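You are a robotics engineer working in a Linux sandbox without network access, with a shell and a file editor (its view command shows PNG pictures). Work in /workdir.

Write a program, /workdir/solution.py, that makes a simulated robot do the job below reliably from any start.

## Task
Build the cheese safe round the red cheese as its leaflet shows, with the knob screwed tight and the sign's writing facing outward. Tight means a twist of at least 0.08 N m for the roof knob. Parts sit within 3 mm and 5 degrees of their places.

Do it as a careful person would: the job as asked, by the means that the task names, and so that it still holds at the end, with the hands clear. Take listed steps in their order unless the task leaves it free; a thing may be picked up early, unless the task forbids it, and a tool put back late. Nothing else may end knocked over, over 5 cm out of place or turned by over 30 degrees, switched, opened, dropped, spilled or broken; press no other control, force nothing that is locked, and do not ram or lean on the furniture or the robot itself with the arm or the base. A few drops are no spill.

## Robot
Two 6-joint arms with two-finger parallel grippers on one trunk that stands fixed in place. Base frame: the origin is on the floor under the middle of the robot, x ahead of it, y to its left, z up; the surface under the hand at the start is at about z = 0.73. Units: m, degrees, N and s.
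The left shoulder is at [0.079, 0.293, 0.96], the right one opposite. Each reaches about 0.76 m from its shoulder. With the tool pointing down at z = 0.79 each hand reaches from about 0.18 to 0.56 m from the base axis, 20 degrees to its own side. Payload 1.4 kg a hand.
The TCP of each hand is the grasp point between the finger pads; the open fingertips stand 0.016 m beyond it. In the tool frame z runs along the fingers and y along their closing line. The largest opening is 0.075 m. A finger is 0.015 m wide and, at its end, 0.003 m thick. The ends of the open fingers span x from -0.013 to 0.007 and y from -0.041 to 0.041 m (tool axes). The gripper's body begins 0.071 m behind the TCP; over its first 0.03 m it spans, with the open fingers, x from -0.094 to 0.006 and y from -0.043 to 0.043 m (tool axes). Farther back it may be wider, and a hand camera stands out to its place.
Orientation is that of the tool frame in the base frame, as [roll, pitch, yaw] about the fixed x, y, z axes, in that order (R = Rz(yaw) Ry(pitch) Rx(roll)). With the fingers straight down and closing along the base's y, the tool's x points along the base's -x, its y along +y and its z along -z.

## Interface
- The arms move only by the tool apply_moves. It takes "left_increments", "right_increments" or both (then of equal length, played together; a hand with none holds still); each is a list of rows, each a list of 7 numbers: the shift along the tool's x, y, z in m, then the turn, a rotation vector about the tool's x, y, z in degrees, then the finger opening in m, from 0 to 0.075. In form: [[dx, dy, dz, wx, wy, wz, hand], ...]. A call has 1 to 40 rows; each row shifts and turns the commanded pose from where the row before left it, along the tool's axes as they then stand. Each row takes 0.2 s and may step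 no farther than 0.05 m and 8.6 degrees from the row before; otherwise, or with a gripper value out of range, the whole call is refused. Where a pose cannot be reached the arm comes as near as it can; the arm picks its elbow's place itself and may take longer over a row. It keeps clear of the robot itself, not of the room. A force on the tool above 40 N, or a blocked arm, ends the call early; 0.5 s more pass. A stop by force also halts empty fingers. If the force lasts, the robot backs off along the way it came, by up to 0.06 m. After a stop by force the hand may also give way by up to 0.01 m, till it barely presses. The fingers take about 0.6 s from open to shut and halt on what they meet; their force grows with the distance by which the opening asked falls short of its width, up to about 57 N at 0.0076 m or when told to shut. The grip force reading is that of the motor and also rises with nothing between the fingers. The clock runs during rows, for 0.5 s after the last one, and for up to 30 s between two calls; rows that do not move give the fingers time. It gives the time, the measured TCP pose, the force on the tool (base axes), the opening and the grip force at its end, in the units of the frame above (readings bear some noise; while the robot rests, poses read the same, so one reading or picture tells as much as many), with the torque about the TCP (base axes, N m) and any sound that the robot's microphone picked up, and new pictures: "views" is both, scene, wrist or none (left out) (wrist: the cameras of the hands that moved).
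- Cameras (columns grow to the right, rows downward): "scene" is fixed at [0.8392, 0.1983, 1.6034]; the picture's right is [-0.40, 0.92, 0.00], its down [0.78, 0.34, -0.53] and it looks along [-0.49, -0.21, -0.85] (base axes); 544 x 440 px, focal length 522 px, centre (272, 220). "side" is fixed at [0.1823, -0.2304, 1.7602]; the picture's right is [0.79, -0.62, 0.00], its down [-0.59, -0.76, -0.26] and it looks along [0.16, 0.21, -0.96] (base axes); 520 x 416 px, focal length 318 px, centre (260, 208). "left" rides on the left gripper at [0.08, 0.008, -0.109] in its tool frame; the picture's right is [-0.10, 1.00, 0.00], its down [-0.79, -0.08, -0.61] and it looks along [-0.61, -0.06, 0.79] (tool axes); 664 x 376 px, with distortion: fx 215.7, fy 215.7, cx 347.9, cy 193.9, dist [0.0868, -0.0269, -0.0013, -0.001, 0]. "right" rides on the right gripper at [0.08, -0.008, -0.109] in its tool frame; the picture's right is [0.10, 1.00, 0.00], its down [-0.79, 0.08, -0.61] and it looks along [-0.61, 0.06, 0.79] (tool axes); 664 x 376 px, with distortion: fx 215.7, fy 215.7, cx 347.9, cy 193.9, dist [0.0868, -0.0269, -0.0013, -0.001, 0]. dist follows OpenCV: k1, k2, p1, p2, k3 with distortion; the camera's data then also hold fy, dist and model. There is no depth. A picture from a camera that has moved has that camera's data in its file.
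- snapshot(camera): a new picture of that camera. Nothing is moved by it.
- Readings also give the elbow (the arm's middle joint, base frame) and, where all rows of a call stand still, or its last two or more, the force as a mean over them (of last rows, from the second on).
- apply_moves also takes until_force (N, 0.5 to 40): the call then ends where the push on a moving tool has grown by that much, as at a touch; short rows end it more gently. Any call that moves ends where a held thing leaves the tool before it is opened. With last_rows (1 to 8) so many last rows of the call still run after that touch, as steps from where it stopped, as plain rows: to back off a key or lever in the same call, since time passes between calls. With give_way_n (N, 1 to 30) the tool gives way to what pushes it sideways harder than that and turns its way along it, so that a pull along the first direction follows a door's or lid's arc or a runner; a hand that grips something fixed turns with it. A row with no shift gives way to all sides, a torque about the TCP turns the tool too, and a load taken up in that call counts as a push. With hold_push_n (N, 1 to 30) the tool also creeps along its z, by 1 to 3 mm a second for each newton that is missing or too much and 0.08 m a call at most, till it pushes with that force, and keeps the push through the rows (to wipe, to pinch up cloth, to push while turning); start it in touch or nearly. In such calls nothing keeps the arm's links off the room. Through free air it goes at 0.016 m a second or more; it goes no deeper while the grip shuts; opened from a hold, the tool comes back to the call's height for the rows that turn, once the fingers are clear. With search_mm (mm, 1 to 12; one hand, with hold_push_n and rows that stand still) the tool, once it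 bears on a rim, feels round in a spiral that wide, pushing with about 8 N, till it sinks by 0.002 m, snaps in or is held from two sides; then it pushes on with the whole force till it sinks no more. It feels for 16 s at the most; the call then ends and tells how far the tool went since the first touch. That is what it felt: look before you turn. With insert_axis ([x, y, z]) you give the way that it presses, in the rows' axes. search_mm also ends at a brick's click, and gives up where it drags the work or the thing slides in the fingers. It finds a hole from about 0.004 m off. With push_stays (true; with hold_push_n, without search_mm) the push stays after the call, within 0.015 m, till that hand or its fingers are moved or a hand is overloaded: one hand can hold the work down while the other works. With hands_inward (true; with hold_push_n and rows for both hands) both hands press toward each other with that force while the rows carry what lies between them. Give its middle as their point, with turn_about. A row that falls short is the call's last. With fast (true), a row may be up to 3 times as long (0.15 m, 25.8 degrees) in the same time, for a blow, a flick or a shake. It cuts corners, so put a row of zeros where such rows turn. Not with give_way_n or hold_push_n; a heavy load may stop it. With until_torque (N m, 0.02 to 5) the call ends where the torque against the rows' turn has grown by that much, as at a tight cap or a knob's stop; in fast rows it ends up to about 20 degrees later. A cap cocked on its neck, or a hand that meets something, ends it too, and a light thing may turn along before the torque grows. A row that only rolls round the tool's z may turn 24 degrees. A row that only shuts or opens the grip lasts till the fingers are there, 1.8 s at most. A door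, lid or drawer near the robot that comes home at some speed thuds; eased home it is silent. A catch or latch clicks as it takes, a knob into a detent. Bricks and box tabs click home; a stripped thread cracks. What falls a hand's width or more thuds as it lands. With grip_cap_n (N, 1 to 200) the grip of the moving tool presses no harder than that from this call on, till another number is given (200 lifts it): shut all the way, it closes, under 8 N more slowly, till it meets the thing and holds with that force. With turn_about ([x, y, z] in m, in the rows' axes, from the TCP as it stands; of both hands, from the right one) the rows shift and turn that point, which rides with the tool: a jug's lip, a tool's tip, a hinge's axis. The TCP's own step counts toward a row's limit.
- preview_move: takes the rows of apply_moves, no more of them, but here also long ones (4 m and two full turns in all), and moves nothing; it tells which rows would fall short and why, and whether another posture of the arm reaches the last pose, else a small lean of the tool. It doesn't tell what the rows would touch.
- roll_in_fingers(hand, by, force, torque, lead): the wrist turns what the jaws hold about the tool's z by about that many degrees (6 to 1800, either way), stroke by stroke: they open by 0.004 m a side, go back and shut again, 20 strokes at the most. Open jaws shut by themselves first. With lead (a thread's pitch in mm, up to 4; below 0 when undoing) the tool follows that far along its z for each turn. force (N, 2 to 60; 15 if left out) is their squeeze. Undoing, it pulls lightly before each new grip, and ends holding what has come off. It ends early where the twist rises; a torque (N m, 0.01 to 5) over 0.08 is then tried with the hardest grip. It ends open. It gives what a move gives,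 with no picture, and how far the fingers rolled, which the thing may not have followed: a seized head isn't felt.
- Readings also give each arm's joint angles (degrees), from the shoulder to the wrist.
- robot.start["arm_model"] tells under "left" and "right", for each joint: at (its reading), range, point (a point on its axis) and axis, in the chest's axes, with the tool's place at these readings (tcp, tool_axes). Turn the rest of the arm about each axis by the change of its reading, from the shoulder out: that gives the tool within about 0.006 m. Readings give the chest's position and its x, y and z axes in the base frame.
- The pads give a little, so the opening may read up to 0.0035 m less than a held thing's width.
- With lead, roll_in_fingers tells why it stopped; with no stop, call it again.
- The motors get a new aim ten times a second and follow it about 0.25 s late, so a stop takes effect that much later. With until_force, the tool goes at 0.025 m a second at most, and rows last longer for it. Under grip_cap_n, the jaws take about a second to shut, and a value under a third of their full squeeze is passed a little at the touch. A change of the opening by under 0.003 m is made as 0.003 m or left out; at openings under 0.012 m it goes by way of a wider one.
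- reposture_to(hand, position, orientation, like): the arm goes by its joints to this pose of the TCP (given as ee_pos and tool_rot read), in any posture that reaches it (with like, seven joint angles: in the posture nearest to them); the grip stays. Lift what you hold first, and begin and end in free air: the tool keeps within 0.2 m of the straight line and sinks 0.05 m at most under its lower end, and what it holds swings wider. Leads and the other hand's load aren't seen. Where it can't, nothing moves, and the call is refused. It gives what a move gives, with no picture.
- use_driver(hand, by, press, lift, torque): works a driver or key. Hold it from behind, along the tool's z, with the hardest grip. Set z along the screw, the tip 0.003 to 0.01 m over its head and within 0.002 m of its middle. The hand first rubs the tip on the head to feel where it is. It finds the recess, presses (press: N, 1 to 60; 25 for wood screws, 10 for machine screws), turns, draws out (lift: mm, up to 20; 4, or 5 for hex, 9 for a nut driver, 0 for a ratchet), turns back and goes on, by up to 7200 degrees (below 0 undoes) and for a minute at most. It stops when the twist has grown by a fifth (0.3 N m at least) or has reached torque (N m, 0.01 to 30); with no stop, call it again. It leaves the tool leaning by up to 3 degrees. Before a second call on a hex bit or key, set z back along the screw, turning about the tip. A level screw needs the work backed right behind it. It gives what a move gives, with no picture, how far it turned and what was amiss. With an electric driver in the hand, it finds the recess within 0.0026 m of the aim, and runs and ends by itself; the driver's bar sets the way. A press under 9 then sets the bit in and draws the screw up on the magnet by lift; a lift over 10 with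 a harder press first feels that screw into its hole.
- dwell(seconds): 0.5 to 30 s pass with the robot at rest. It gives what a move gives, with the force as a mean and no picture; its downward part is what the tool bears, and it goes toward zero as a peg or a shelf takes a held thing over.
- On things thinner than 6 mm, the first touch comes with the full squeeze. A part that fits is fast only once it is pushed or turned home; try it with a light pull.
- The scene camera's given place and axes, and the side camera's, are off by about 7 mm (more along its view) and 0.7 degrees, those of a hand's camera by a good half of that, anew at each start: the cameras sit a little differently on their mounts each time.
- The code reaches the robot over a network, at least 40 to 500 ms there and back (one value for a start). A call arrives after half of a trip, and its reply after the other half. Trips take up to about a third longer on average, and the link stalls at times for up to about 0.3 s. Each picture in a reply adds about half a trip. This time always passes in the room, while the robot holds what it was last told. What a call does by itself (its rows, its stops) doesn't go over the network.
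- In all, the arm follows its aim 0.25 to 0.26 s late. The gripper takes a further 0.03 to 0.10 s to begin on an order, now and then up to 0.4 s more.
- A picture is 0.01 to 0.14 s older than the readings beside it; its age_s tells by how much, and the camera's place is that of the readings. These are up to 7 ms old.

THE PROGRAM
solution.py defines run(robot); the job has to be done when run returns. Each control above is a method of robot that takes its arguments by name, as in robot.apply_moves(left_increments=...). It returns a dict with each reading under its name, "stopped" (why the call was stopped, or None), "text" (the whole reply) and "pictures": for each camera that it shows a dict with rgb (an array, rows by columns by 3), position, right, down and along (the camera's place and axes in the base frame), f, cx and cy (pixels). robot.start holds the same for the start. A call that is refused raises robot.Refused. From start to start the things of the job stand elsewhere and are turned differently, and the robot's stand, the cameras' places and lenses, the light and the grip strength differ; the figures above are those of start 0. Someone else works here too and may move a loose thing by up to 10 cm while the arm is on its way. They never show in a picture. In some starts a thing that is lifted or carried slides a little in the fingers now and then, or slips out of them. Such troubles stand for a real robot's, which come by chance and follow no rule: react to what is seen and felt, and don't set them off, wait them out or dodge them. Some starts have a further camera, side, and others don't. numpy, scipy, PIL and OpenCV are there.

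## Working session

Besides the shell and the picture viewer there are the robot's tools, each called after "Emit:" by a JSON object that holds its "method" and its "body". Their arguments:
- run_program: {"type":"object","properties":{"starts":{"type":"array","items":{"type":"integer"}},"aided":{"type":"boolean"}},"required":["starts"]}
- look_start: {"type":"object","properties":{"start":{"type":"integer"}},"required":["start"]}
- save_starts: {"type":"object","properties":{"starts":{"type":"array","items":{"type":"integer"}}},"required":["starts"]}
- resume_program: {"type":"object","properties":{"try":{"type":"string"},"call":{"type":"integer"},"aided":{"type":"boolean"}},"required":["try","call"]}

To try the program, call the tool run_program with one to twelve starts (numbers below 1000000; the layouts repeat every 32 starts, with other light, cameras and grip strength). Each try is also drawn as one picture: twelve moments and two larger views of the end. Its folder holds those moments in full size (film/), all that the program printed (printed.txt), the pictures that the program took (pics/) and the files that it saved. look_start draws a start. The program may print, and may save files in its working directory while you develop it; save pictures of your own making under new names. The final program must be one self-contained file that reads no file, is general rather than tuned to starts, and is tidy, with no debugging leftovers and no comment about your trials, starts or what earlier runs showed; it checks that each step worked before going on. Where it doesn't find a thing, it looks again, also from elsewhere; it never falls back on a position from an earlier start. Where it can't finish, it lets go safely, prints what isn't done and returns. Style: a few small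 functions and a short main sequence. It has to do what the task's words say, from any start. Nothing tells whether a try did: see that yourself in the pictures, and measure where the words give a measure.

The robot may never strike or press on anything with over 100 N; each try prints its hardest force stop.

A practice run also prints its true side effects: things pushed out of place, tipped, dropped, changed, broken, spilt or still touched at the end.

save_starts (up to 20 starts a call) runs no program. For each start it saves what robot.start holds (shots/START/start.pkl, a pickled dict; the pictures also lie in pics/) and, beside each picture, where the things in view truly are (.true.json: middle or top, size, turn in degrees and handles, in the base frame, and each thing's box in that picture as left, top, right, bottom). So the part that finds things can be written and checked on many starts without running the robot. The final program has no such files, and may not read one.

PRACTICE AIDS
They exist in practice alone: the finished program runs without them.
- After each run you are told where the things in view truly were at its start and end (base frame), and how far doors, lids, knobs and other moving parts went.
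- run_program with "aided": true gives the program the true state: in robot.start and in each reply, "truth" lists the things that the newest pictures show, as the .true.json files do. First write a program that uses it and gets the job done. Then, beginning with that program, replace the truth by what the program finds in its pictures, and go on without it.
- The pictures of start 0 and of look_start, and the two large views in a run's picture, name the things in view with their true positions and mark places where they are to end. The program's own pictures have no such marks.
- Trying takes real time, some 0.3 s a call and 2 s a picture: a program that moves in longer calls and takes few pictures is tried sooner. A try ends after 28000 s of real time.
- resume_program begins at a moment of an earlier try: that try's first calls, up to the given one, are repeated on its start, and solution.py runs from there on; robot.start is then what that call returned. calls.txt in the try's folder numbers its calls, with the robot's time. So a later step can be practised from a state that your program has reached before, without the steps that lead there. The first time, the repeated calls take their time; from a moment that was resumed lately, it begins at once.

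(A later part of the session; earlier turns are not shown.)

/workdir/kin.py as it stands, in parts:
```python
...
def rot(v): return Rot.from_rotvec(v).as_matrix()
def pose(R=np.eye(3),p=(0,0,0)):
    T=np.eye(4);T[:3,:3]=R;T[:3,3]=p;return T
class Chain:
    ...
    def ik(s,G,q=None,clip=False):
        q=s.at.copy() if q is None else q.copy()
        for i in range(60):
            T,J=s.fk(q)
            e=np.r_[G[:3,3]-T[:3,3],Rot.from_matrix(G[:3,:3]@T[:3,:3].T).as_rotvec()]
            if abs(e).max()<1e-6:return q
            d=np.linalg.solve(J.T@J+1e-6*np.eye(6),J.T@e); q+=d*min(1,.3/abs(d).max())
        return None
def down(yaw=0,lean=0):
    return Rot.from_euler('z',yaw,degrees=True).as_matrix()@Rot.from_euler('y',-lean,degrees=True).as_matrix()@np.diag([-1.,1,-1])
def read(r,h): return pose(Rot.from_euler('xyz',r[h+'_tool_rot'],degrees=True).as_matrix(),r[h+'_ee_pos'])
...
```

View /workdir/v/a.png

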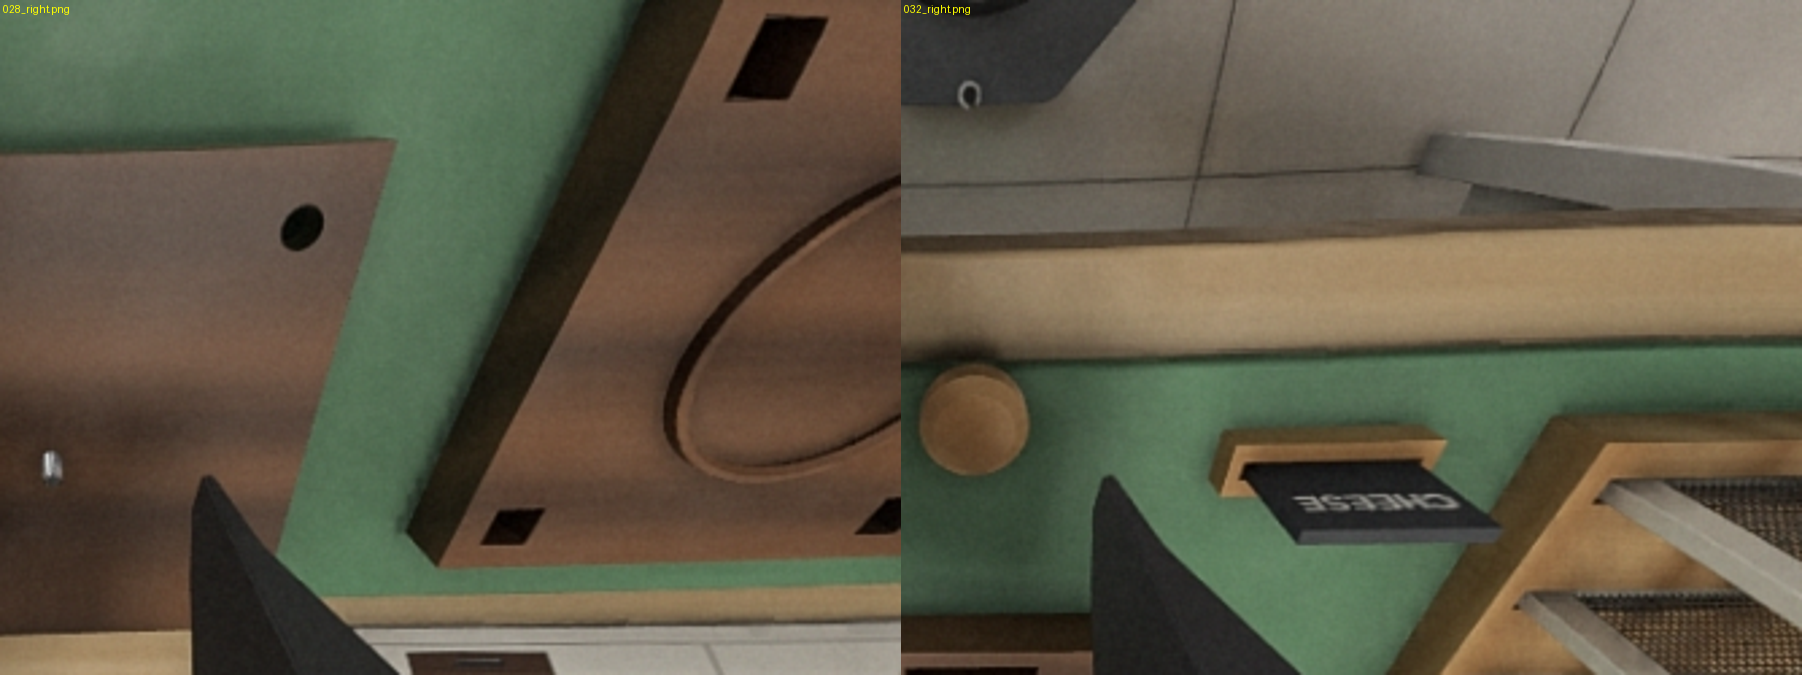

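```bash
cd /workdir; cat > reach.py <<'E'
from kin import *
s=pickle.load(open('shots/0/start.pkl','rb'))
C={h:Chain(s,h) for h in('left','right')}
def ok(h,T,m=3):
    c=C[h]; sg=1 if h=='left' else -1
    az=np.arctan2(T[1,3]-.3*sg,T[0,3]-.06)
    q=c.ik(T,np.radians([-sg*np.degrees(az),40,70,50,90,0]))
    if q is None: return False
    lo=c.rng[:,0]+np.radians(m); hi=c.rng[:,1]-np.radians(m); lo[2]=np.radians(22)
    return (q>lo).all() and (q<hi).all()
def leans(h,p,az,zs):
    L=[l for l in range(0,91,5) if all(ok(h,pose(down(az,l),[p[0],p[1],z])) for z in zs)]
    return f'{L[0]}-{L[-1]}' if L else '--'
if __name__=='__main__':
  for bx,by in [(.49,-.11),(.49,-.06),(.49,-.01),(.49,.04),(.44,-.06),(.39,-.11)]:
    c=np.array([bx+.045,by-.012]); print('board',bx,by)
    for n,d in dict(FR=(1,-1),FL=(1,1),NR=(-1,-1),NL=(-1,1)).items():
        print('  post',n,{az:leans('left',c+.06*np.array(d),az,[.84,.87]) for az in(0,-90)},'R',{az:leans('right',c+.06*np.array(d),az,[.84,.87]) for az in(0,90)})
    print('  rack',[{az:leans('left',[bx+.115,by+y],az,[.83,.87]) for az in(0,-90)} for y in(.121,.295)])
    print('  scr far',leans('left',c+[.06,.015],-90,[.85,.96]),'near',leans('left',c+[-.06,.015],-90,[.85,.96]),'right',leans('left',c+[-.015,-.06],0,[.85,.96]),'left',leans('left',c+[-.015,.06],0,[.85,.96]),'rack',[leans('left',[bx+x,by+.255],-90,[.82,.87]) for x in(-.125,.013)])
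    print('  roof',{az:(leans('right',[bx+.075,by-.23],az,[.77,.9]),leans('right',c,az,[.88,.92])) for az in(0,90)},'knob',{h:[leans(h,c,az,[.90,.92]) for az in(-60,0,60)] for h in C})
E
time python3 reach.py
```

```text
board 0.49 -0.11
  post FR {0: '--', -90: '--'} R {0: '20-90', 90: '--'}
  post FL {0: '50-90', -90: '70-90'} R {0: '30-90', 90: '60-90'}
  post NR {0: '55-90', -90: '50-90'} R {0: '0-80', 90: '0-75'}
  post NL {0: '25-90', -90: '25-90'} R {0: '5-85', 90: '0-90'}
  rack [{0: '40-90', -90: '70-90'}, {0: '25-90', -90: '--'}]
  scr far 80-90 near 45-90 right 75-90 left 45-90 rack ['0-85', '0-85']
  roof {0: ('15-75', '15-90'), 90: ('--', '25-85')} knob {'left': ['45-90', '55-90', '--'], 'right': ['--', '15-90', '15-90']}
board 0.49 -0.06
  post FR {0: '65-90', -90: '80-90'} R {0: '25-90', 90: '65-85'}
  post FL {0: '40-90', -90: '65-90'} R {0: '40-90', 90: '65-90'}
  post NR {0: '40-90', -90: '40-90'} R {0: '0-80', 90: '0-85'}
  post NL {0: '15-90', -90: '15-90'} R {0: '10-85', 90: '10-90'}
  rack [{0: '35-90', -90: '65-90'}, {0: '20-85', -90: '--'}]
  scr far 75-90 near 40-90 right 60-90 left 35-90 rack ['0-70', '0-75']
  roof {0: ('15-75', '20-90'), 90: ('--', '30-90')} knob {'left': ['40-90', '45-90', '--'], 'right': ['--', '20-90', '20-90']}
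board 0.49 -0.01
  post FR {0: '55-90', -90: '70-90'} R {0: '30-90', 90: '60-90'}
  post FL {0: '35-90', -90: '60-90'} R {0: '45-90', 90: '65-90'}
  post NR {0: '30-90', -90: '30-90'} R {0: '0-85', 90: '0-90'}
  post NL {0: '5-85', -90: '5-90'} R {0: '20-90', 90: '20-90'}
  rack [{0: '30-90', -90: '75-85'}, {0: '20-85', -90: '--'}]
  scr far 75-90 near 30-90 right 50-90 left 25-90 rack ['0-60', '0-65']
  roof {0: ('15-80', '30-90'), 90: ('--', '40-90')} knob {'left': ['35-90', '35-90', '--'], 'right': ['--', '30-90', '30-90']}
board 0.49 0.04
  post FR {0: '45-90', -90: '65-90'} R {0: '35-90', 90: '60-90'}
  post FL {0: '30-90', -90: '60-85'} R {0: '55-90', 90: '75-90'}
  post NR {0: '20-90', -90: '20-90'} R {0: '10-85', 90: '5-90'}
  post NL {0: '0-85', -90: '0-90'} R {0: '30-90', 90: '30-90'}
  rack [{0: '25-90', -90: '--'}, {0: '20-85', -90: '--'}]
  scr far 75-90 near 20-90 right 40-90 left 20-85 rack ['0-45', '0-55']
  roof {0: ('15-80', '35-90'), 90: ('40-65', '45-90')} knob {'left': ['25-90', '25-90', '--'], 'right': ['--', '35-90', '35-90']}
board 0.44 -0.06
  post FR {0: '55-90', -90: '60-90'} R {0: '15-85', 90: '15-85'}
  post FL {0: '30-90', -90: '40-90'} R {0: '25-90', 90: '40-90'}
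  post NR {0: '30-90', -90: '30-90'} R {0: '0-80', 90: '0-85'}
  post NL {0: '5-85', -90: '5-90'} R {0: '0-85', 90: '0-90'}
  rack [{0: '25-90', -90: '35-90'}, {0: '10-80', -90: '0-55'}]
  scr far 60-90 near 25-90 right 50-90 left 25-90 rack ['0-70', '0-75']
  roof {0: ('5-70', '10-90'), 90: ('0-45', '10-90')} knob {'left': ['30-90', '35-90', '--'], 'right': ['--', '10-90', '10-90']}
board 0.39 -0.11
  post FR {0: '60-90', -90: '55-90'} R {0: '0-80', 90: '0-75'}
  post FL {0: '30-90', -90: '35-90'} R {0: '10-85', 90: '5-90'}
  post NR {0: '40-90', -90: '30-90'} R {0: '0-75', 90: '0-75'}
  post NL {0: '5-90', -90: '5-85'} R {0: '0-80', 90: '0-85'}
  rack [{0: '20-90', -90: '20-90'}, {0: '0-80', -90: '0-75'}]
  scr far 50-90 near 25-90 right 60-90 left 25-90 rack ['0-85', '0-85']
  roof {0: ('0-65', '0-85'), 90: ('0-45', '0-85')} knob {'left': ['30-90', '35-90', '--'], 'right': ['0-55', '0-85', '0-85']}
real	0m22.623s
user	0m22.721s
sys	0m0.056s
```

```bash
cd /workdir; cat > solution.py <<'E'
import numpy as np, pickle
from scipy.spatial.transform import Rotation as Rot
def pose(r,h):
    T=np.eye(4); T[:3,:3]=Rot.from_euler('xyz',r[h+'_tool_rot'],degrees=True).as_matrix(); T[:3,3]=r[h+'_ee_pos']; return T
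def down(yaw=0,lean=0):
    return Rot.from_euler('z',yaw,degrees=True).as_matrix()@Rot.from_euler('y',-lean,degrees=True).as_matrix()@np.diag([-1.,1,-1])
def rows(A,B,g,step=.03,turn=7):
    w=Rot.from_matrix(A[:3,:3].T@B[:3,:3]).as_rotvec()
    d=B[:3,3]-A[:3,3]
    n=max(1,int(np.ceil(max(np.linalg.norm(d)/step,np.degrees(np.linalg.norm(w))/turn))))
    R=A[:3,:3]; out=[]
    for i in range(n):
        out.append([*(R.T@d/n),*np.degrees(w/n),g]); R=R@Rot.from_rotvec(w/n).as_matrix()
    return out
LOG=[]
def run(robot):
    s=robot.start
    b=[t for t in s['truth'] if 'board' in t['name']][0]['centre']; o=np.array([b[0]-.44,b[1]+.01,0])
    cmd={h:pose(s,h) for h in('left','right')}
    def go(h,p,R,g=.075,views='wrist'):
        B=np.eye(4);B[:3,:3]=R;B[:3,3]=p+o
        r=robot.apply_moves(**{h+'_increments':rows(cmd[h],B,g)+[[0]*6+[g]]*2},views=views)
        cmd[h]=B
        T=pose(r,h)
        if 'out of reach' in r['text'] or r['stopped']:
            cmd[h]=T; print('SHORT')
        print(h,np.round(p,3),'err',np.round((T[:3,3]-B[:3,3])*1000,1),r['stopped'])
        LOG.append((h,B,r))
        return r
    go('right',[.30,-.35,.98],down())
    go('left',[.40,.15,.96],down(0,15))
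    for g in (.06,.045,.03,.015,0): go('left',[.40,.15,.96],down(0,15),g)
    go('left',[.50,.02,.90],down(0,30))
    go('left',[.48,-.02,.83],down(0,25))
    go('left',[.47,-.02,.83],down(-45,25))
    go('left',[.44,-.05,.83],down(-80,30))
    go('left',[.44,.0,.93],down(-30,30))
    go('left',[.55,.14,.91],down(0,25))
    go('left',[.57,.25,.90],down(0,18))
    go('left',[.55,.18,.91],down(-45,30))
    go('left',[.52,.2,.91],down(40,25))
    go('left',[.42,.23,.92],down(0,0))
    go('left',[.38,.23,.89],down(-45,20))
    go('left',[.38,.23,.89],down(-90,30))
    go('left',[.38,.23,.92],down(-90,60))
    go('left',[.36,.18,.90],down(60,0))
    go('left',[.32,.095,.88],down(0,0))
    go('left',[.30,.095,.95],down(0))
    go('left',[.30,.4,.98],down(0))
    go('right',[.40,-.2,.95],down(0,5))
    for g in (.06,.045,.03,.015,0): go('right',[.40,-.2,.95],down(0,5),g)
    go('right',[.52,-.24,.82],down(0,15))
    go('right',[.50,-.22,.82],down(45,30))
    go('right',[.46,-.12,.85],down(70,20))
    go('right',[.48,-.02,.82],down(30,20))
    go('right',[.48,-.02,.85],down(0,30))
    go('right',[.48,.04,.92],down(40,40))
    go('right',[.40,.06,.90],down(60,30))
    go('right',[.32,.03,.85],down(50,10))
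    go('right',[.32,-.05,.82],down(30,10))
    go('right',[.35,-.19,.82],down(0,0))
    go('right',[.34,-.33,.83],down(0,0))
    go('right',[.34,-.33,.95],down(0,0))
    pickle.dump((s,LOG),open('log.pkl','wb'))
E
```

```text
(no output)
```

Emit:
{"method": "run_program", "body": {"starts": [0,6,21], "aided": true}}

```text
start 0: the program ran to its end; ended at 89 s after 42 calls; force stops 0; side effects: none; picture: runs/005_start0/film.png
truly, at the start (base frame, m): corner post middle [0.555, 0.285, 0.802], turned -90.0 degrees; corner post middle [0.555, 0.227, 0.802], turned 0.0 degrees; corner post middle [0.555, 0.169, 0.802], turned -90.0 degrees; corner post middle [0.555, 0.111, 0.802], turned -180.0 degrees; fly screen middle [0.315, 0.23, 0.79], turned -90.0 degrees; fly screen middle [0.361, 0.23, 0.79], turned -90.0 degrees; fly screen middle [0.407, 0.23, 0.79], turned -90.0 degrees; fly screen middle [0.453, 0.23, 0.79], turned -90.0 degrees; cheese dish middle [0.34, -0.175, 0.75], turned -90.0 degrees; waxed cheese truckle middle [0.341, -0.38, 0.751], turned -114.0 degrees; cheese safe roof middle [0.515, -0.24, 0.763], turned -90.0 degrees; slate sign middle [0.31, 0.095, 0.765], turned -90.0 degrees; roof knob middle [0.285, -0.022, 0.755], turned 103.0 degrees; cheese safe base middle [0.475, -0.022, 0.754], turned -90.0 degrees; green work board middle [0.44, -0.01, 0.745], turned -90.0 degrees; cheese safe leaflet middle [0.725, 0.049, 0.863], turned -91.0 degrees
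truly, at the end (base frame, m): corner post middle [0.555, 0.285, 0.802], turned -90.0 degrees; corner post middle [0.555, 0.227, 0.802], turned 0.0 degrees; corner post middle [0.555, 0.169, 0.802], turned -90.0 degrees; corner post middle [0.555, 0.111, 0.802], turned -180.0 degrees; fly screen middle [0.315, 0.23, 0.79], turned -90.0 degrees; fly screen middle [0.361, 0.23, 0.79], turned -90.0 degrees; fly screen middle [0.407, 0.23, 0.79], turned -90.0 degrees; fly screen middle [0.453, 0.23, 0.79], turned -90.0 degrees; cheese dish middle [0.34, -0.175, 0.75], turned -90.0 degrees; waxed cheese truckle middle [0.341, -0.38, 0.751], turned -114.0 degrees; cheese safe roof middle [0.515, -0.24, 0.763], turned -90.0 degrees; slate sign middle [0.31, 0.095, 0.765], turned -90.0 degrees; roof knob middle [0.285, -0.022, 0.755], turned 103.0 degrees; cheese safe base middle [0.475, -0.022, 0.754], turned -90.0 degrees; teal t-shirt middle [0.688, -0.461, 0.762], its own corners (two of the hem, then the upper outer ends) [[0.609, -0.465, 0.731], [0.681, -0.457, 0.731], [0.737, -0.559, 0.731], [0.633, -0.384, 0.731]], the middle of its top edge [0.772, -0.483, 0.735], 20% lying open; green work board middle [0.44, -0.01, 0.745], turned -90.0 degrees
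right [ 0.3  -0.35  0.98] err [0.3 1.4 0.3] None
left [0.4  0.15 0.96] err [-1.3  1.1  2.1] None
left [0.4  0.15 0.96] err [-0.8  0.5  1.2] None
left [0.4  0.15 0.96] err [-0.7  0.8  1.2] None
left [0.4  0.15 0.96] err [-0.8  0.6  1.2] None
left [0.4  0.15 0.96] err [-0.7  0.8  1.2] None
left [0.4  0.15 0.96] err [-0.7  0.6  1.3] None
left [0.5  0.02 0.9 ] err [-0.8 -0.4  1.3] None
left [ 0.48 -0.02  0.83] err [1.  2.6 2. ] None
left [ 0.47 -0.02  0.83] err [-1.1 -1.1 -3.3] None
left [ 0.44 -0.05  0.83] err [ 1.1  2.9 -2.1] None
left [0.44 0.   0.93] err [ 0.   1.  -4.7] None
left [0.55 0.14 0.91] err [1.4 1.  0.5] None
left [0.57 0.25 0.9 ] err [0.1 2.  0.4] None
left [0.55 0.18 0.91] err [ 0.5  1.5 -3.7] None
left [0.52 0.2  0.91] err [0.5 0.7 1. ] None
left [0.42 0.23 0.92] err [ 1.8 -0.2 -2.1] None
left [0.38 0.23 0.89] err [ 1.   0.  -1.1] None
left [0.38 0.23 0.89] err [-1.  -0.1 -0.7] None
left [0.38 0.23 0.92] err [-1.4  0.3  0.1] None
left [0.36 0.18 0.9 ] err [-0.4  0.4  1.1] None
left [0.32  0.095 0.88 ] err [-1.   1.3  0.5] None
left [0.3   0.095 0.95 ] err [ 1.4  1.7 -4.2] None
left [0.3  0.4  0.98] err [0.8 2.3 0.3] None
right [ 0.4  -0.2   0.95] err [-1.9 -1.2  1.1] None
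right [ 0.4  -0.2   0.95] err [-1.7 -1.3  0.5] None
right [ 0.4  -0.2   0.95] err [-0.7 -1.5  0.2] None
right [ 0.4  -0.2   0.95] err [-0.8 -1.1  0.2] None
right [ 0.4  -0.2   0.95] err [-0.6 -1.4  0.3] None
right [ 0.4  -0.2   0.95] err [-0.7 -1.   0.3] None
right [ 0.52 -0.24  0.82] err [1.5 1.1 4. ] None
right [ 0.5  -0.22  0.82] err [-1.2  1.1 -1.7] None
right [ 0.46 -0.12  0.85] err [-1.4 -1.5  2.6] None
right [ 0.48 -0.02  0.82] err [-1.   0.9  3.4] None
right [ 0.48 -0.02  0.85] err [-1.6 -0.7 -2.2] None
right [0.48 0.04 0.92] err [-0.7 -2.9 -4.5] None
right [0.4  0.06 0.9 ] err [-0.7 -1.7 -3.1] None
right [0.32 0.03 0.85] err [-1.6 -0.9  0.1] None
right [ 0.32 -0.05  0.82] err [-6.   3.7 -0.4] None
right [ 0.35 -0.19  0.82] err [ 0.3  0.9 -0.2] None
right [ 0.34 -0.33  0.83] err [ 0.5 -2.5 -1.8] None
right [ 0.34 -0.33  0.95] err [-0.9 -1.6 -4.5] None

start 6: the program ran to its end; ended at 109 s after 42 calls; force stops 0; side effects: none; picture: runs/005_start6/film.png
truly, at the start (base frame, m): corner post middle [0.555, 0.285, 0.802], turned -90.0 degrees; corner post middle [0.555, 0.227, 0.802], turned 0.0 degrees; corner post middle [0.555, 0.169, 0.802], turned -90.0 degrees; corner post middle [0.555, 0.111, 0.802], turned -180.0 degrees; fly screen middle [0.315, 0.23, 0.79], turned -90.0 degrees; fly screen middle [0.361, 0.23, 0.79], turned -90.0 degrees; fly screen middle [0.407, 0.23, 0.79], turned -90.0 degrees; fly screen middle [0.453, 0.23, 0.79], turned -90.0 degrees; cheese dish middle [0.34, -0.175, 0.75], turned -90.0 degrees; waxed cheese truckle middle [0.382, -0.329, 0.761], turned 148.0 degrees; cheese safe roof middle [0.515, -0.24, 0.763], turned -90.0 degrees; slate sign middle [0.31, 0.095, 0.765], turned -90.0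 degrees; roof knob middle [0.325, 0.004, 0.755], turned 82.0 degrees; green work board middle [0.44, -0.01, 0.745], turned -90.0 degrees; cheese safe base middle [0.475, -0.022, 0.754], turned -90.0 degrees
truly, at the end (base frame, m): corner post middle [0.555, 0.285, 0.802], turned -90.0 degrees; corner post middle [0.555, 0.227, 0.802], turned 0.0 degrees; corner post middle [0.555, 0.169, 0.802], turned -90.0 degrees; corner post middle [0.555, 0.111, 0.802], turned -180.0 degrees; fly screen middle [0.315, 0.23, 0.79], turned -90.0 degrees; fly screen middle [0.361, 0.23, 0.79], turned -90.0 degrees; fly screen middle [0.407, 0.23, 0.79], turned -90.0 degrees; fly screen middle [0.453, 0.23, 0.79], turned -90.0 degrees; cheese dish middle [0.34, -0.175, 0.75], turned -90.0 degrees; waxed cheese truckle middle [0.382, -0.329, 0.761], turned 148.0 degrees; cheese safe roof middle [0.515, -0.24, 0.763], turned -90.0 degrees; slate sign middle [0.31, 0.095, 0.765], turned -90.0 degrees; roof knob middle [0.325, 0.004, 0.755], turned 82.0 degrees; cheese safe base middle [0.475, -0.022, 0.754], turned -90.0 degrees; teal t-shirt middle [0.688, -0.46, 0.762], its own corners (two of the hem, then the upper outer ends) [[0.609, -0.465, 0.731], [0.681, -0.457, 0.731], [0.737, -0.559, 0.731], [0.633, -0.384, 0.731]], the middle of its top edge [0.772, -0.483, 0.735], 20% lying open; green work board middle [0.44, -0.01, 0.745], turned -90.0 degrees
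right [ 0.3  -0.35  0.98] err [0.5 0.5 0.2] None
left [0.4  0.15 0.96] err [-0.3  0.   0.4] None
left [0.4  0.15 0.96] err [-0.1  0.2  0.1] None
left [0.4  0.15 0.96] err [-0.1  0.1  0.1] None
left [0.4  0.15 0.96] err [-0.1  0.1  0.1] None
left [0.4  0.15 0.96] err [-0.1  0.1  0.1] None
left [0.4  0.15 0.96] err [-0.1  0.   0.1] None
left [0.5  0.02 0.9 ] err [-1.9  1.3  0.8] None
left [ 0.48 -0.02  0.83] err [-0.5  1.6  3.2] None
left [ 0.47 -0.02  0.83] err [-1.5 -0.6 -3. ] None
left [ 0.44 -0.05  0.83] err [ 1.6  1.3 -2.3] None
left [0.44 0.   0.93] err [-1.   0.7 -5.5] None
left [0.55 0.14 0.91] err [-1.3 -0.8  1.5] None
left [0.57 0.25 0.9 ] err [-0.4 -0.2  2. ] None
left [0.55 0.18 0.91] err [ 0.4  1.1 -2.3] None
left [0.52 0.2  0.91] err [-0.2  0.2  1. ] None
left [0.42 0.23 0.92] err [ 0.9 -1.5 -2. ] None
left [0.38 0.23 0.89] err [ 0.6 -0.7 -0.9] None
left [0.38 0.23 0.89] err [-0.7 -1.1 -0.2] None
left [0.38 0.23 0.92] err [-1.1 -0.9 -0.2] None
left [0.36 0.18 0.9 ] err [-0.4  0.8  0. ] None
left [0.32  0.095 0.88 ] err [-0.4  1.5  0.4] None
left [0.3   0.095 0.95 ] err [-0.2  1.  -3. ] None
left [0.3  0.4  0.98] err [ 0.2 -0.1 -0.4] None
right [ 0.4  -0.2   0.95] err [-1.6 -0.7  0.3] None
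right [ 0.4  -0.2   0.95] err [-1.3 -1.1  0.3] None
right [ 0.4  -0.2   0.95] err [-1.3 -1.   0.4] None
right [ 0.4  -0.2   0.95] err [-1.3 -0.9  0.4] None
right [ 0.4  -0.2   0.95] err [-1.3 -0.8  0.4] None
right [ 0.4  -0.2   0.95] err [-1.3 -0.7  0.3] None
right [ 0.52 -0.24  0.82] err [0.1 0.8 1.6] None
right [ 0.5  -0.22  0.82] err [-0.2  0.4 -2.6] None
right [ 0.46 -0.12  0.85] err [0.2 0.4 2.3] None
right [ 0.48 -0.02  0.82] err [ 0.6 -0.9  1.7] None
right [ 0.48 -0.02  0.85] err [-0.4 -1.7 -3.2] None
right [0.48 0.04 0.92] err [-1.7 -3.5 -6.5] None
right [0.4  0.06 0.9 ] err [ 2.2 -0.3 -0.7] None
right [0.32 0.03 0.85] err [1.5 0.8 2.5] None
right [ 0.32 -0.05  0.82] err [-1.2  0.3 -1.7] None
right [ 0.35 -0.19  0.82] err [ 0.5 -0.3  0. ] None
right [ 0.34 -0.33  0.83] err [ 0.4 -0.2 -1. ] None
right [ 0.34 -0.33  0.95] err [-1.4 -0.8 -3. ] None

start 21: the program ran to its end; ended at 94 s after 42 calls; force stops 0; side effects: none; picture: runs/005_start21/film.png
truly, at the start (base frame, m): corner post middle [0.555, 0.335, 0.802], turned -90.0 degrees; corner post middle [0.555, 0.277, 0.802], turned 0.0 degrees; corner post middle [0.555, 0.219, 0.802], turned -90.0 degrees; corner post middle [0.555, 0.161, 0.802], turned -180.0 degrees; fly screen middle [0.315, 0.28, 0.79], turned -90.0 degrees; fly screen middle [0.361, 0.28, 0.79], turned -90.0 degrees; fly screen middle [0.407, 0.28, 0.79], turned -90.0 degrees; fly screen middle [0.453, 0.28, 0.79], turned -90.0 degrees; cheese dish middle [0.34, -0.125, 0.75], turned -90.0 degrees; waxed cheese truckle middle [0.351, -0.331, 0.751], turned -100.0 degrees; cheese safe roof middle [0.515, -0.19, 0.763], turned -90.0 degrees; slate sign middle [0.31, 0.145, 0.765], turned -90.0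 degrees; roof knob middle [0.318, -0.024, 0.755], turned -90.0 degrees; cheese safe base middle [0.475, 0.028, 0.754], turned -90.0 degrees; green work board middle [0.44, 0.04, 0.745], turned -90.0 degrees
truly, at the end (base frame, m): corner post middle [0.555, 0.335, 0.802], turned -90.0 degrees; corner post middle [0.555, 0.277, 0.802], turned 0.0 degrees; corner post middle [0.555, 0.219, 0.802], turned -90.0 degrees; corner post middle [0.555, 0.161, 0.802], turned -180.0 degrees; fly screen middle [0.315, 0.28, 0.79], turned -90.0 degrees; fly screen middle [0.361, 0.28, 0.79], turned -90.0 degrees; fly screen middle [0.407, 0.28, 0.79], turned -90.0 degrees; fly screen middle [0.453, 0.28, 0.79], turned -90.0 degrees; cheese dish middle [0.34, -0.125, 0.75], turned -90.0 degrees; waxed cheese truckle middle [0.351, -0.331, 0.751], turned -100.0 degrees; cheese safe roof middle [0.515, -0.19, 0.763], turned -90.0 degrees; slate sign middle [0.31, 0.145, 0.765], turned -90.0 degrees; roof knob middle [0.318, -0.024, 0.755], turned -90.0 degrees; cheese safe base middle [0.475, 0.028, 0.754], turned -90.0 degrees; teal t-shirt middle [0.688, -0.411, 0.762], its own corners (two of the hem, then the upper outer ends) [[0.609, -0.415, 0.731], [0.681, -0.407, 0.731], [0.737, -0.509, 0.731], [0.633, -0.334, 0.731]], the middle of its top edge [0.772, -0.433, 0.735], 20% lying open; green work board middle [0.44, 0.04, 0.745], turned -90.0 degrees
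right [ 0.3  -0.35  0.98] err [0.1 0.  0.3] None
left [0.4  0.15 0.96] err [-3.   1.5  0.1] None
left [0.4  0.15 0.96] err [-1.8  0.9  0.1] None
left [0.4  0.15 0.96] err [-1.8  0.9  0.1] None
left [0.4  0.15 0.96] err [-1.4  0.7 -0.3] None
left [0.4  0.15 0.96] err [-1.3  0.6 -0.2] None
left [0.4  0.15 0.96] err [-1.3  0.6 -0.2] None
left [0.5  0.02 0.9 ] err [0.2 0.6 1. ] None
left [ 0.48 -0.02  0.83] err [0.1 2.2 0.9] None
left [ 0.47 -0.02  0.83] err [-1.2  0.1 -4. ] None
left [ 0.44 -0.05  0.83] err [ 0.2  1.9 -3.5] None
left [0.44 0.   0.93] err [-0.6 -0.8 -5.7] None
left [0.55 0.14 0.91] err [-0.2 -1.2  1.2] None
left [0.57 0.25 0.9 ] err [1.2 0.4 1.5] None
left [0.55 0.18 0.91] err [ 0.1  2.1 -3.6] None
left [0.52 0.2  0.91] err [0.4 0.9 0.3] None
left [0.42 0.23 0.92] err [ 1.1  0.2 -2. ] None
left [0.38 0.23 0.89] err [-0.4  0.3 -1.4] None
left [0.38 0.23 0.89] err [-0.6 -0.2 -0.2] None
SHORT
left [0.38 0.23 0.92] err [ 0.  -2.  -2.9] None
left [0.36 0.18 0.9 ] err [-0.7  1.   0. ] None
left [0.32  0.095 0.88 ] err [-1.   1.4  0.9] None
left [0.3   0.095 0.95 ] err [-0.1  2.1 -2.4] None
left [0.3  0.4  0.98] err [-0.5  1.1  0.1] None
right [ 0.4  -0.2   0.95] err [-1.2 -1.3  1.4] None
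right [ 0.4  -0.2   0.95] err [ 0.7 -0.2  1.3] None
right [ 0.4  -0.2   0.95] err [ 0.8 -0.4  1.1] None
right [ 0.4  -0.2   0.95] err [0.7 0.  0.6] None
right [ 0.4  -0.2   0.95] err [ 0.8 -0.2  0.6] None
right [ 0.4  -0.2   0.95] err [0.8 0.  0.6] None
right [ 0.52 -0.24  0.82] err [-3.8  1.8  2.3] None
right [ 0.5  -0.22  0.82] err [-0.4 -0.1 -2.4] None
right [ 0.46 -0.12  0.85] err [-1.6  0.3  0.6] None
right [ 0.48 -0.02  0.82] err [ 0.1 -0.2  2.3] None
right [ 0.48 -0.02  0.85] err [-0.3 -0.3 -3.3] None
right [0.48 0.04 0.92] err [-1.2 -3.6 -7.1] None
right [0.4  0.06 0.9 ] err [ 1.3 -0.8  2.6] None
right [0.32 0.03 0.85] err [ 0.7 -0.5  3.3] None
right [ 0.32 -0.05  0.82] err [-2.4  0.3 -1.3] None
right [ 0.35 -0.19  0.82] err [ 0.5 -0.2 -1.1] None
right [ 0.34 -0.33  0.83] err [-1.1 -0.9 -1.3] None
right [ 0.34 -0.33  0.95] err [-1.8 -1.4 -3.3] None
```

```bash
ls /workdir/runs; grep -c SHORT /workdir/runs/*/printed.txt
```

```text
003_start10
004_start0
005_start0
005_start21
005_start6
/workdir/runs/004_start0/printed.txt:0
/workdir/runs/005_start0/printed.txt:0
/workdir/runs/005_start21/printed.txt:1
/workdir/runs/005_start6/printed.txt:0
```

```bash
cd /workdir; cat > vis.py <<'E'
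import numpy as np, cv2
from scipy.spatial.transform import Rotation as Rot
from scipy.ndimage import map_coordinates, gaussian_filter1d
from kin import pose, rot
inv=np.linalg.inv
GREEN,WALNUT,PINE,FRAME,TABLE=(92,130,92),(128,85,65),(200,150,90),(215,210,195),(200,168,120)
CHINA,WAX,SLATE,DARK,MESH,STEEL=(215,213,208),(170,35,32),(58,58,64),(30,20,15),(120,105,85),(170,170,170)
def apply(T,P): return P@T[:3,:3].T+T[:3,3]
def unit(v): return v/np.maximum(np.linalg.norm(v,axis=-1,keepdims=True),1e-12)
class Solid:
    def __init__(s,lo,hi,colour,edges=True,flat=False):
        lo,hi=np.array(lo,float),np.array(hi,float); n=len(lo); k=np.arange(n); k1=(k+1)%n
        s.V=np.vstack([lo,hi]); s.colour=np.array(colour,float); mid=s.V.mean(0)
        N=np.vstack([np.cross(hi[k1]-lo,hi-lo[k1]),np.cross(lo,lo[k1]).sum(0),np.cross(hi,hi[k1]).sum(0)])
        C=np.vstack([(lo+hi+lo[k1]+hi[k1])/4,lo.mean(0),hi.mean(0)])
        s.N=unit(N*np.sign(((C-mid)*N).sum(1))[:,None]); s.d=(s.N*C).sum(1)
        s.mid=mid; s.r=np.linalg.norm(s.V-mid,axis=1).max()
        E=[np.c_[k+n,k1+n,k,0*k+n+1]] if flat else [np.c_[k,k1,k,0*k+n],np.c_[k+n,k1+n,k,0*k+n+1],np.c_[k1,k1+n,k,k1]]
        s.E=np.vstack(E) if edges else np.zeros((0,4),int)
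def box(x0,x1,y0,y1,z0,z1,colour,**k):
    b=[(x0,y0),(x1,y0),(x1,y1),(x0,y1)]
    return Solid([(*p,z0) for p in b],[(*p,z1) for p in b],colour,**k)
def block(x,y,hx,hy,z0,z1,colour,**k): return box(x-hx,x+hx,y-hy,y+hy,z0,z1,colour,**k)
def drum(r0,r1,z0,z1,colour,x=0,y=0,n=32,**k):
    a=np.arange(n)*2*np.pi/n; u=np.c_[np.cos(a),np.sin(a),0*a]*(1+(np.pi/n)**2/3)
    return Solid(u*r0+[x,y,z0],u*r1+[x,y,z1],colour,**k)
class View:
    def __init__(s,pic):
        s.rgb=np.asarray(pic['rgb'],np.float32); s.f=pic['f']; s.c=np.array([pic['cx'],pic['cy']])-.5
        s.k=np.array(pic.get('dist',np.zeros(5)),float)
        s.read=pose(Rot.from_matrix(np.c_[pic['right'],pic['down'],pic['along']]).as_matrix(),pic['position'])
    def pixel(s,P):
        x,y=(P[...,:2]/np.maximum(P[...,2:],1e-4)).T; r=x*x+y*y; k1,k2,p1,p2,_=s.k
        g=1+k1*np.minimum(r,3)+k2*np.minimum(r,3)**2
        return np.stack([x*g+2*p1*x*y+p2*(r+2*x*x),y*g+p1*(r+2*y*y)+2*p2*x*y]).T*s.f+s.c
    def ray(s,uv):
        uv=np.asarray(uv,float); P=np.concatenate([(uv-s.c)/s.f,np.ones_like(uv[...,:1])],-1)
        for _ in range(12): P[...,:2]+=(uv-s.pixel(P))/s.f*.85
        return P
    def inside(s,uv,m=4):
        h,w=s.rgb.shape[:2]
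        return (uv[...,0]>m)&(uv[...,0]<w-m)&(uv[...,1]>m)&(uv[...,1]<h-m)&(np.linalg.norm(uv-s.c,axis=-1)<1.6*s.f)
    def sample(s,uv):
        uv=uv.astype(np.float32)
        return np.stack([map_coordinates(s.rgb[...,c],[uv[...,1],uv[...,0]],order=1,mode='nearest') for c in range(3)],-1)
def cast(scene,D,up):
    """scene: list of (solids, T camera<-body). D rays in camera frame."""
    D=unit(D); n=len(D); t=np.full(n,np.inf); who=np.full(n,-1); nrm=np.zeros((n,3)); col=np.zeros((n,3))
    for b,(solids,T) in enumerate(scene):
        o=-T[:3,:3].T@T[:3,3]; Db=D@T[:3,:3]
        for S in solids:
            c=S.mid-o; a=Db@c
            i=np.flatnonzero((c@c-a*a<S.r**2)&(a-S.r<t)&(a>-S.r))
            if not len(i): continue
            den=Db[i]@S.N.T; u=(S.d-S.N@o)/np.where(abs(den)<1e-9,1e-9,den)
            ent=np.where(den<0,u,-np.inf); f=ent.argmax(1); t0=ent.max(1)
            ok=(t0<np.where(den>=0,u,np.inf).min(1))&(t0>0)&(t0<t[i])
            i=i[ok]; t[i]=t0[ok]; who[i]=b; nrm[i]=S.N[f[ok]]@T[:3,:3].T; col[i]=S.colour
    col*=(.72+.28*np.clip(nrm@up,-.5,1))[:,None]**1.3
    return t,who,nrm,col
def edge_points(view,solids,T,gap=4):
    o=-T[:3,:3].T@T[:3,3]; out=[]
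    for k,S in enumerate(solids):
        a,b,f,g=S.E.T; front=S.N@o>S.d
        keep=(front[f]!=front[g])|(front[f]&((S.N[f]*S.N[g]).sum(1)<.85))
        for i,j in zip(a[keep],b[keep]):
            A,B=S.V[i],S.V[j]; dist=max(np.linalg.norm((A+B)/2-o),.05)
            n=np.linalg.norm(B-A)/dist*view.f/gap
            n=min(int(n+.7),60) or int(i%int(1/n+1)==0)
            u=(np.arange(n)+.5)/max(n,1)
            out.append(np.c_[A+u[:,None]*(B-A),np.tile(unit(B-A),(n,1)),np.tile([k,i,j],(n,1)),u])
    return np.vstack(out) if out else np.zeros((0,10))
def tint(c):
    L=np.log(c+12); return np.stack([L[...,0]-L[...,1],L[...,1]-L[...,2],L.mean(-1)],-1)
class Edges:
    def __init__(s,view,scene,b,up,gap=4):
        solids,T=scene[b]; E=edge_points(view,solids,T,gap); P=apply(T,E[:,:3])
        uv=view.pixel(P); ok=(P[:,2]>.02)&view.inside(uv); E,P,uv=E[ok],P[ok],uv[ok]
        tan=view.pixel(P+1e-4*E[:,3:6]@T[:3,:3].T)-uv
        n=unit(tan)@[[0,1],[-1,0]]; dist=np.linalg.norm(P,axis=1)
        off=np.array([-2.2,-.4,.4,2.2])[:,None,None]
        t,who,nrm,col=[x.reshape(4,len(P),-1) for x in cast(scene,view.ray((uv+off*n).reshape(-1,2)),up)]
        t,who=t[...,0],who[...,0]
        same=lambda i,j:(abs(nrm[i]-nrm[j]).sum(1)<.6)&(abs(col[i]-col[j]).sum(1)<25)
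        ok=(t.min(0)>dist*.93)&(t[1:3].min(0)>dist-.003)&((abs(t[1:3]-dist)<.004)&(who[1:3]==b)).any(0)&same(0,1)&same(2,3)&~same(1,2)
        ok&=np.linalg.norm(tan,axis=1)>.25*1e-4/dist*view.f
        s.view=view; s.E=E[ok]; s.P=E[ok,:3]; s.uv=uv[ok]; s.n=n[ok]
        s.step=(tint(col[3])-tint(col[0]))[ok]; s.known=(who>=0).all(0)[ok]
    def scan(s,reach):
        s.s=np.arange(-reach-2,reach+2.01,.5); t=s.n@[[0,1],[-1,0]]
        base=s.uv[:,None]+s.s[None,:,None]*s.n[:,None]
        I=sum(s.view.sample(base+k*t[:,None]) for k in(-1,0,1))/3
        I=gaussian_filter1d(I,1.2,axis=1)
        seen=tint(I[:,8:])-tint(I[:,:-8]); d=seen-s.step[:,None]
        wide=np.array([.10,.14,.35])+.35*abs(s.step)
        like=np.where(s.known[:,None],np.exp(-.5*((d/wide[:,None])**2).sum(-1)),.3)
        grad=np.linalg.norm(I[:,5:-3]-I[:,3:-5],axis=-1); s.s=s.s[4:-4]
        mid=grad[:,1:-1]; peak=(mid>=grad[:,:-2])&(mid>grad[:,2:])
        s.at=s.s[1:-1]+np.clip(.25*(grad[:,:-2]-grad[:,2:])/np.minimum(grad[:,:-2]-2*mid+grad[:,2:],-1e-6),-.5,.5)
        s.score=peak*(like*grad**2/(grad**2+36))[:,1:-1]*s.view.inside(base[:,5:-5],2)
        s.sign=np.sign(seen[:,1:-1,2])
        return s
    def shift(s,T): return ((s.view.pixel(apply(T,s.P))-s.uv)*s.n).sum(1)
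    def match(s,pred,width):
        w=s.score*np.exp(-.5*((s.at-pred[:,None])/width)**2); k=w.argmax(1); i=np.arange(len(k))
        s.k=k
        return s.at[i,k],w[i,k]
def twist(x): return pose(rot(x[3:]),x[:3])
def fit(view,scene,b,up,place,sigma,reach=None,gap=4,seed=0):
    """place(x) -> T camera<-body; sigma prior of x."""
    sigma=np.array(sigma,float); m=len(sigma); x=np.zeros(m); rng=np.random.default_rng(seed)
    moved=lambda x:[(s,place(x*sigma) if i==b else T) for i,(s,T) in enumerate(scene)]
    def jac(E,x):
        z=E.shift(place(x*sigma)); return z,np.stack([(E.shift(place((x+d)*sigma))-z)/1e-3 for d in np.eye(m)*1e-3],1)
    for rnd in range(4):
        E=Edges(view,moved(x),b,up,gap)
        if len(E.P)<8: return None
        z,J=jac(E,x)
        spread=np.percentile(np.linalg.norm(J,axis=1),80)
        reach=[min(30,max(4,2.2*spread)),min(8,max(3,spread)),3,3][rnd]
        E.scan(int(reach)); d=np.zeros(m)
        if rnd==0 and reach>4:
            mean=np.zeros(m); L=np.eye(m); i=np.arange(len(J))
            for w in (reach/5,reach/7,reach/10,reach/14,reach/20):
                S=gaussian_filter1d(E.score,2*max(w,.8),axis=1,mode='constant')*5*max(w,.8)
                S=np.minimum(S,1)
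                X=mean+rng.standard_normal((1500,m))@L.T; X[0]=d
                k=np.clip(np.rint((X@J.T-E.s[1])*2).astype(int),0,S.shape[1]-1)
                sc=S[i,k].mean(1)-.004*(X**2).sum(1); top=X[np.argsort(-sc)[:40]]
                d=top[0]; mean=(top.mean(0)+d)/2; L=np.linalg.cholesky(np.cov(top.T).reshape(m,m)*1.3+1e-6*np.eye(m))
        for width in ([reach/5+1]*3 if rnd==0 else [2.5,2,1.5,1.2] if rnd==1 else [1.2,1,1]):
            at,w=E.match(J@d,width); r=at-J@d
            w=w/(1+(r/(.5*width))**2)*.5
            H=J.T@(w[:,None]*J)+np.eye(m); d=d+np.linalg.solve(H,J.T@(w*r)-(x+d))
        x=x+d
    E.r=at-J@d; E.w=E.match(J@d,1)[1]; E.x=x*sigma; E.T=place(x*sigma); E.cov=inv(H)*np.outer(sigma,sigma); E.q=E.w.mean(); E.hit=at
    return E
def draw(view,Es,scale=2):
    im=cv2.resize(view.rgb.astype(np.uint8),None,fx=scale,fy=scale,interpolation=cv2.INTER_CUBIC)
    for E in Es:
        if E is None: continue
        uv=view.pixel(apply(E.T,E.P))
        for p,w in zip(uv,E.w):
            cv2.circle(im,tuple(np.rint(((p+.5)*scale-.5)*16).astype(int)),14,(0,255,255) if w>.15 else (255,0,255),-1,cv2.LINE_AA,4)
    return im
E
cat > geo.py <<'E'
from vis import *
G=dict(bx0=-208,bx1=118,by0=-318,by1=342,bz=10,
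 base_z=30,base_x0=-101,sock=60,sock_h=7.5,slot_x=-88,slot_hx=3.2,slot_hy=27,ring_r=42,ring_z=33,
 roof_x=30,roof_y=-218,roof_z0=21,roof_z1=31,hole_r=5,hole=60,
 pr_x=70,pr_y=220,pr_hx=16,pr_hy=106,pr_z=25,post_z0=25,post_z1=125,post_h=12,gr_w=4,gr_d=5,peg_r=4,post_x=70,post_y=133,post_dy=58,
 sr_x0=-190,sr_x1=-12,sr_y=252,sr_hy=62,sr_z=25,scr_x=-170,scr_dx=46,scr_y=252,scr_hy=55,scr_z=107,scr_t=3.5,scr_f=12,scr_ft=12,
 sg_x=-175,sg_y=117,sg_hx=9,sg_hy=32,sg_z=20,sign_z=58,sign_hy=26)
def post(g):
    h,w,d,z=g['post_h'],g['gr_w'],g['gr_d'],g['post_z1']-g['post_z0']
    return [box(-h,d,-h,d,0,z,PINE),box(d,h,-h,-w,0,z,PINE),box(-h,-w,d,h,0,z,PINE),box(w,h,w,h,0,z,PINE),drum(g['peg_r'],g['peg_r'],z,z+.006,PINE,n=12)]
def moved(solids,T):
    out=[]
    for S in solids:
        n=len(S.V)//2; V=apply(T,S.V); R=Solid(V[:n],V[n:],S.colour); R.E=S.E; out.append(R)
    return out
def rz(d,p=(0,0,0)): return pose(rot([0,0,np.radians(d)]),p)
def world(G):
    g={k:v/1000 for k,v in G.items()}; z=g['base_z']; bz=g['bz']
    S=[box(-.24,.5,-.55,.7,-.02,0,TABLE,edges=False),box(g['bx0'],g['bx1'],g['by0'],g['by1'],0,bz,GREEN),
       box(g['base_x0'],.08,-.08,.08,bz,z,WALNUT),block(g['slot_x'],0,g['slot_hx'],g['slot_hy'],z-.001,z+5e-5,DARK,flat=True)]
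    for a in(-1,1):
        for b in(-1,1):
            S.append(block(a*g['sock'],b*g['sock'],g['sock_h'],g['sock_h'],z-.001,z+5e-5,DARK,flat=True))
            S.append(drum(g['hole_r'],g['hole_r'],g['roof_z1']-.001,g['roof_z1']+5e-5,DARK,g['roof_x']+a*g['hole'],g['roof_y']+b*g['hole'],n=12,flat=True))
    S.append(block(g['roof_x'],g['roof_y'],.08,.08,g['roof_z0'],g['roof_z1'],WALNUT))
    S.append(block(g['pr_x'],g['pr_y'],g['pr_hx'],g['pr_hy'],bz,g['pr_z'],PINE))
    for k,yaw in enumerate((180,-90,0,-90)): S+=moved(post(g),rz(yaw,(g['post_x'],g['post_y']+k*g['post_dy'],g['post_z0'])))
    S.append(box(g['sr_x0'],g['sr_x1'],g['sr_y']-g['sr_hy'],g['sr_y']+g['sr_hy'],bz,g['sr_z'],PINE))
    for k in range(4):
        x=g['scr_x']+k*g['scr_dx'];y=g['scr_y'];t=g['scr_t'];hy=g['scr_hy'];f=g['scr_f'];zt=g['scr_z'];ft=g['scr_ft']
        S+=[block(x,y,t,hy,zt-ft,zt,FRAME),block(x,y-hy+f/2,t,f/2,.013,zt-ft,FRAME),block(x,y+hy-f/2,t,f/2,.013,zt-ft,FRAME),block(x,y,.0004,hy-f,.013,zt-ft,MESH,edges=False)]
    S+=[block(g['sg_x'],g['sg_y'],g['sg_hx'],g['sg_hy'],bz,g['sg_z'],PINE),block(g['sg_x'],g['sg_y'],.0025,g['sign_hy'],.012,g['sign_z'],SLATE)]
    return S
def hand(op):
    S=[box(-.094,.012,-.055,.055,-.2,-.062,SLATE,edges=False)]
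    for s in(-1,1):
        y=op/2-.003
        tip=[(-.016,y),(.010,y),(.010,y+.009),(-.016,y+.009)]; root=[(-.09,y),(.012,y),(.012,y+.036),(-.09,y+.036)]
        S.append(Solid([(a,s*b,.02) for a,b in tip],[(a,s*b,-.07) for a,b in root],SLATE,edges=False))
    return S
E
cat > t1.py <<'E'
from geo import *
from kin import *
import sys,time
from PIL import Image
s,L=pickle.load(open('runs/005_start0/log.pkl','rb'))
b=[t for t in s['truth'] if 'board' in t['name']][0]['centre']; W=pose(p=(b[0]+.045,b[1]-.012,.73))
S=world(G); ims=[]
for i in (7,14,16,33,35,36):
    h,B,r=L[i]; v=View(r['pictures'][h]); Tt=read(r,h); X=inv(Tt)@v.read
    up=v.read[2,:3]; t0=time.time()
    place=lambda x:inv(Tt@twist(x)@X)@W
    E=fit(v,[(S,place(np.zeros(6))),(hand(r[h+'_grip_width']),inv(X))],0,up,place,[.007]*3+[.05]*3)
    print(i,h,E.x[:3]*1000,np.degrees(E.x[3:]),E.q,len(E.P),time.time()-t0)
    ims.append(draw(v,[E],1.5))
Image.fromarray(np.vstack([np.hstack(ims[i:i+2]) for i in(0,2,4)])).save('v/a.png')
E
python3 t1.py
```

```text
7 left [ 2.7975  0.3644 -7.3832] [-0.0451 -1.1999  0.1096] 0.2997110297951741 804 0.4956190586090088
14 left [ 1.5857  0.6337 -9.2517] [-1.1952 -0.9114  0.7826] 0.26547033607691906 739 0.4682345390319824
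16 left [ 2.5107 -0.3588 -6.0921] [-0.1374 -1.5109  0.2121] 0.3844594847315441 795 0.510155200958252
33 right [ 8.9276 -7.0382  4.9114] [-0.8223  0.9165  6.2866] 0.2798788164155983 557 0.42120790481567383
35 right [11.4005 -5.9582  1.9472] [-0.7026  1.9375  5.9449] 0.40686818306327843 762 0.4806079864501953
36 right [15.972  -5.6274  1.6685] [-1.5533  1.4866  6.6267] 0.4185484289954725 688 0.4742884635925293
```

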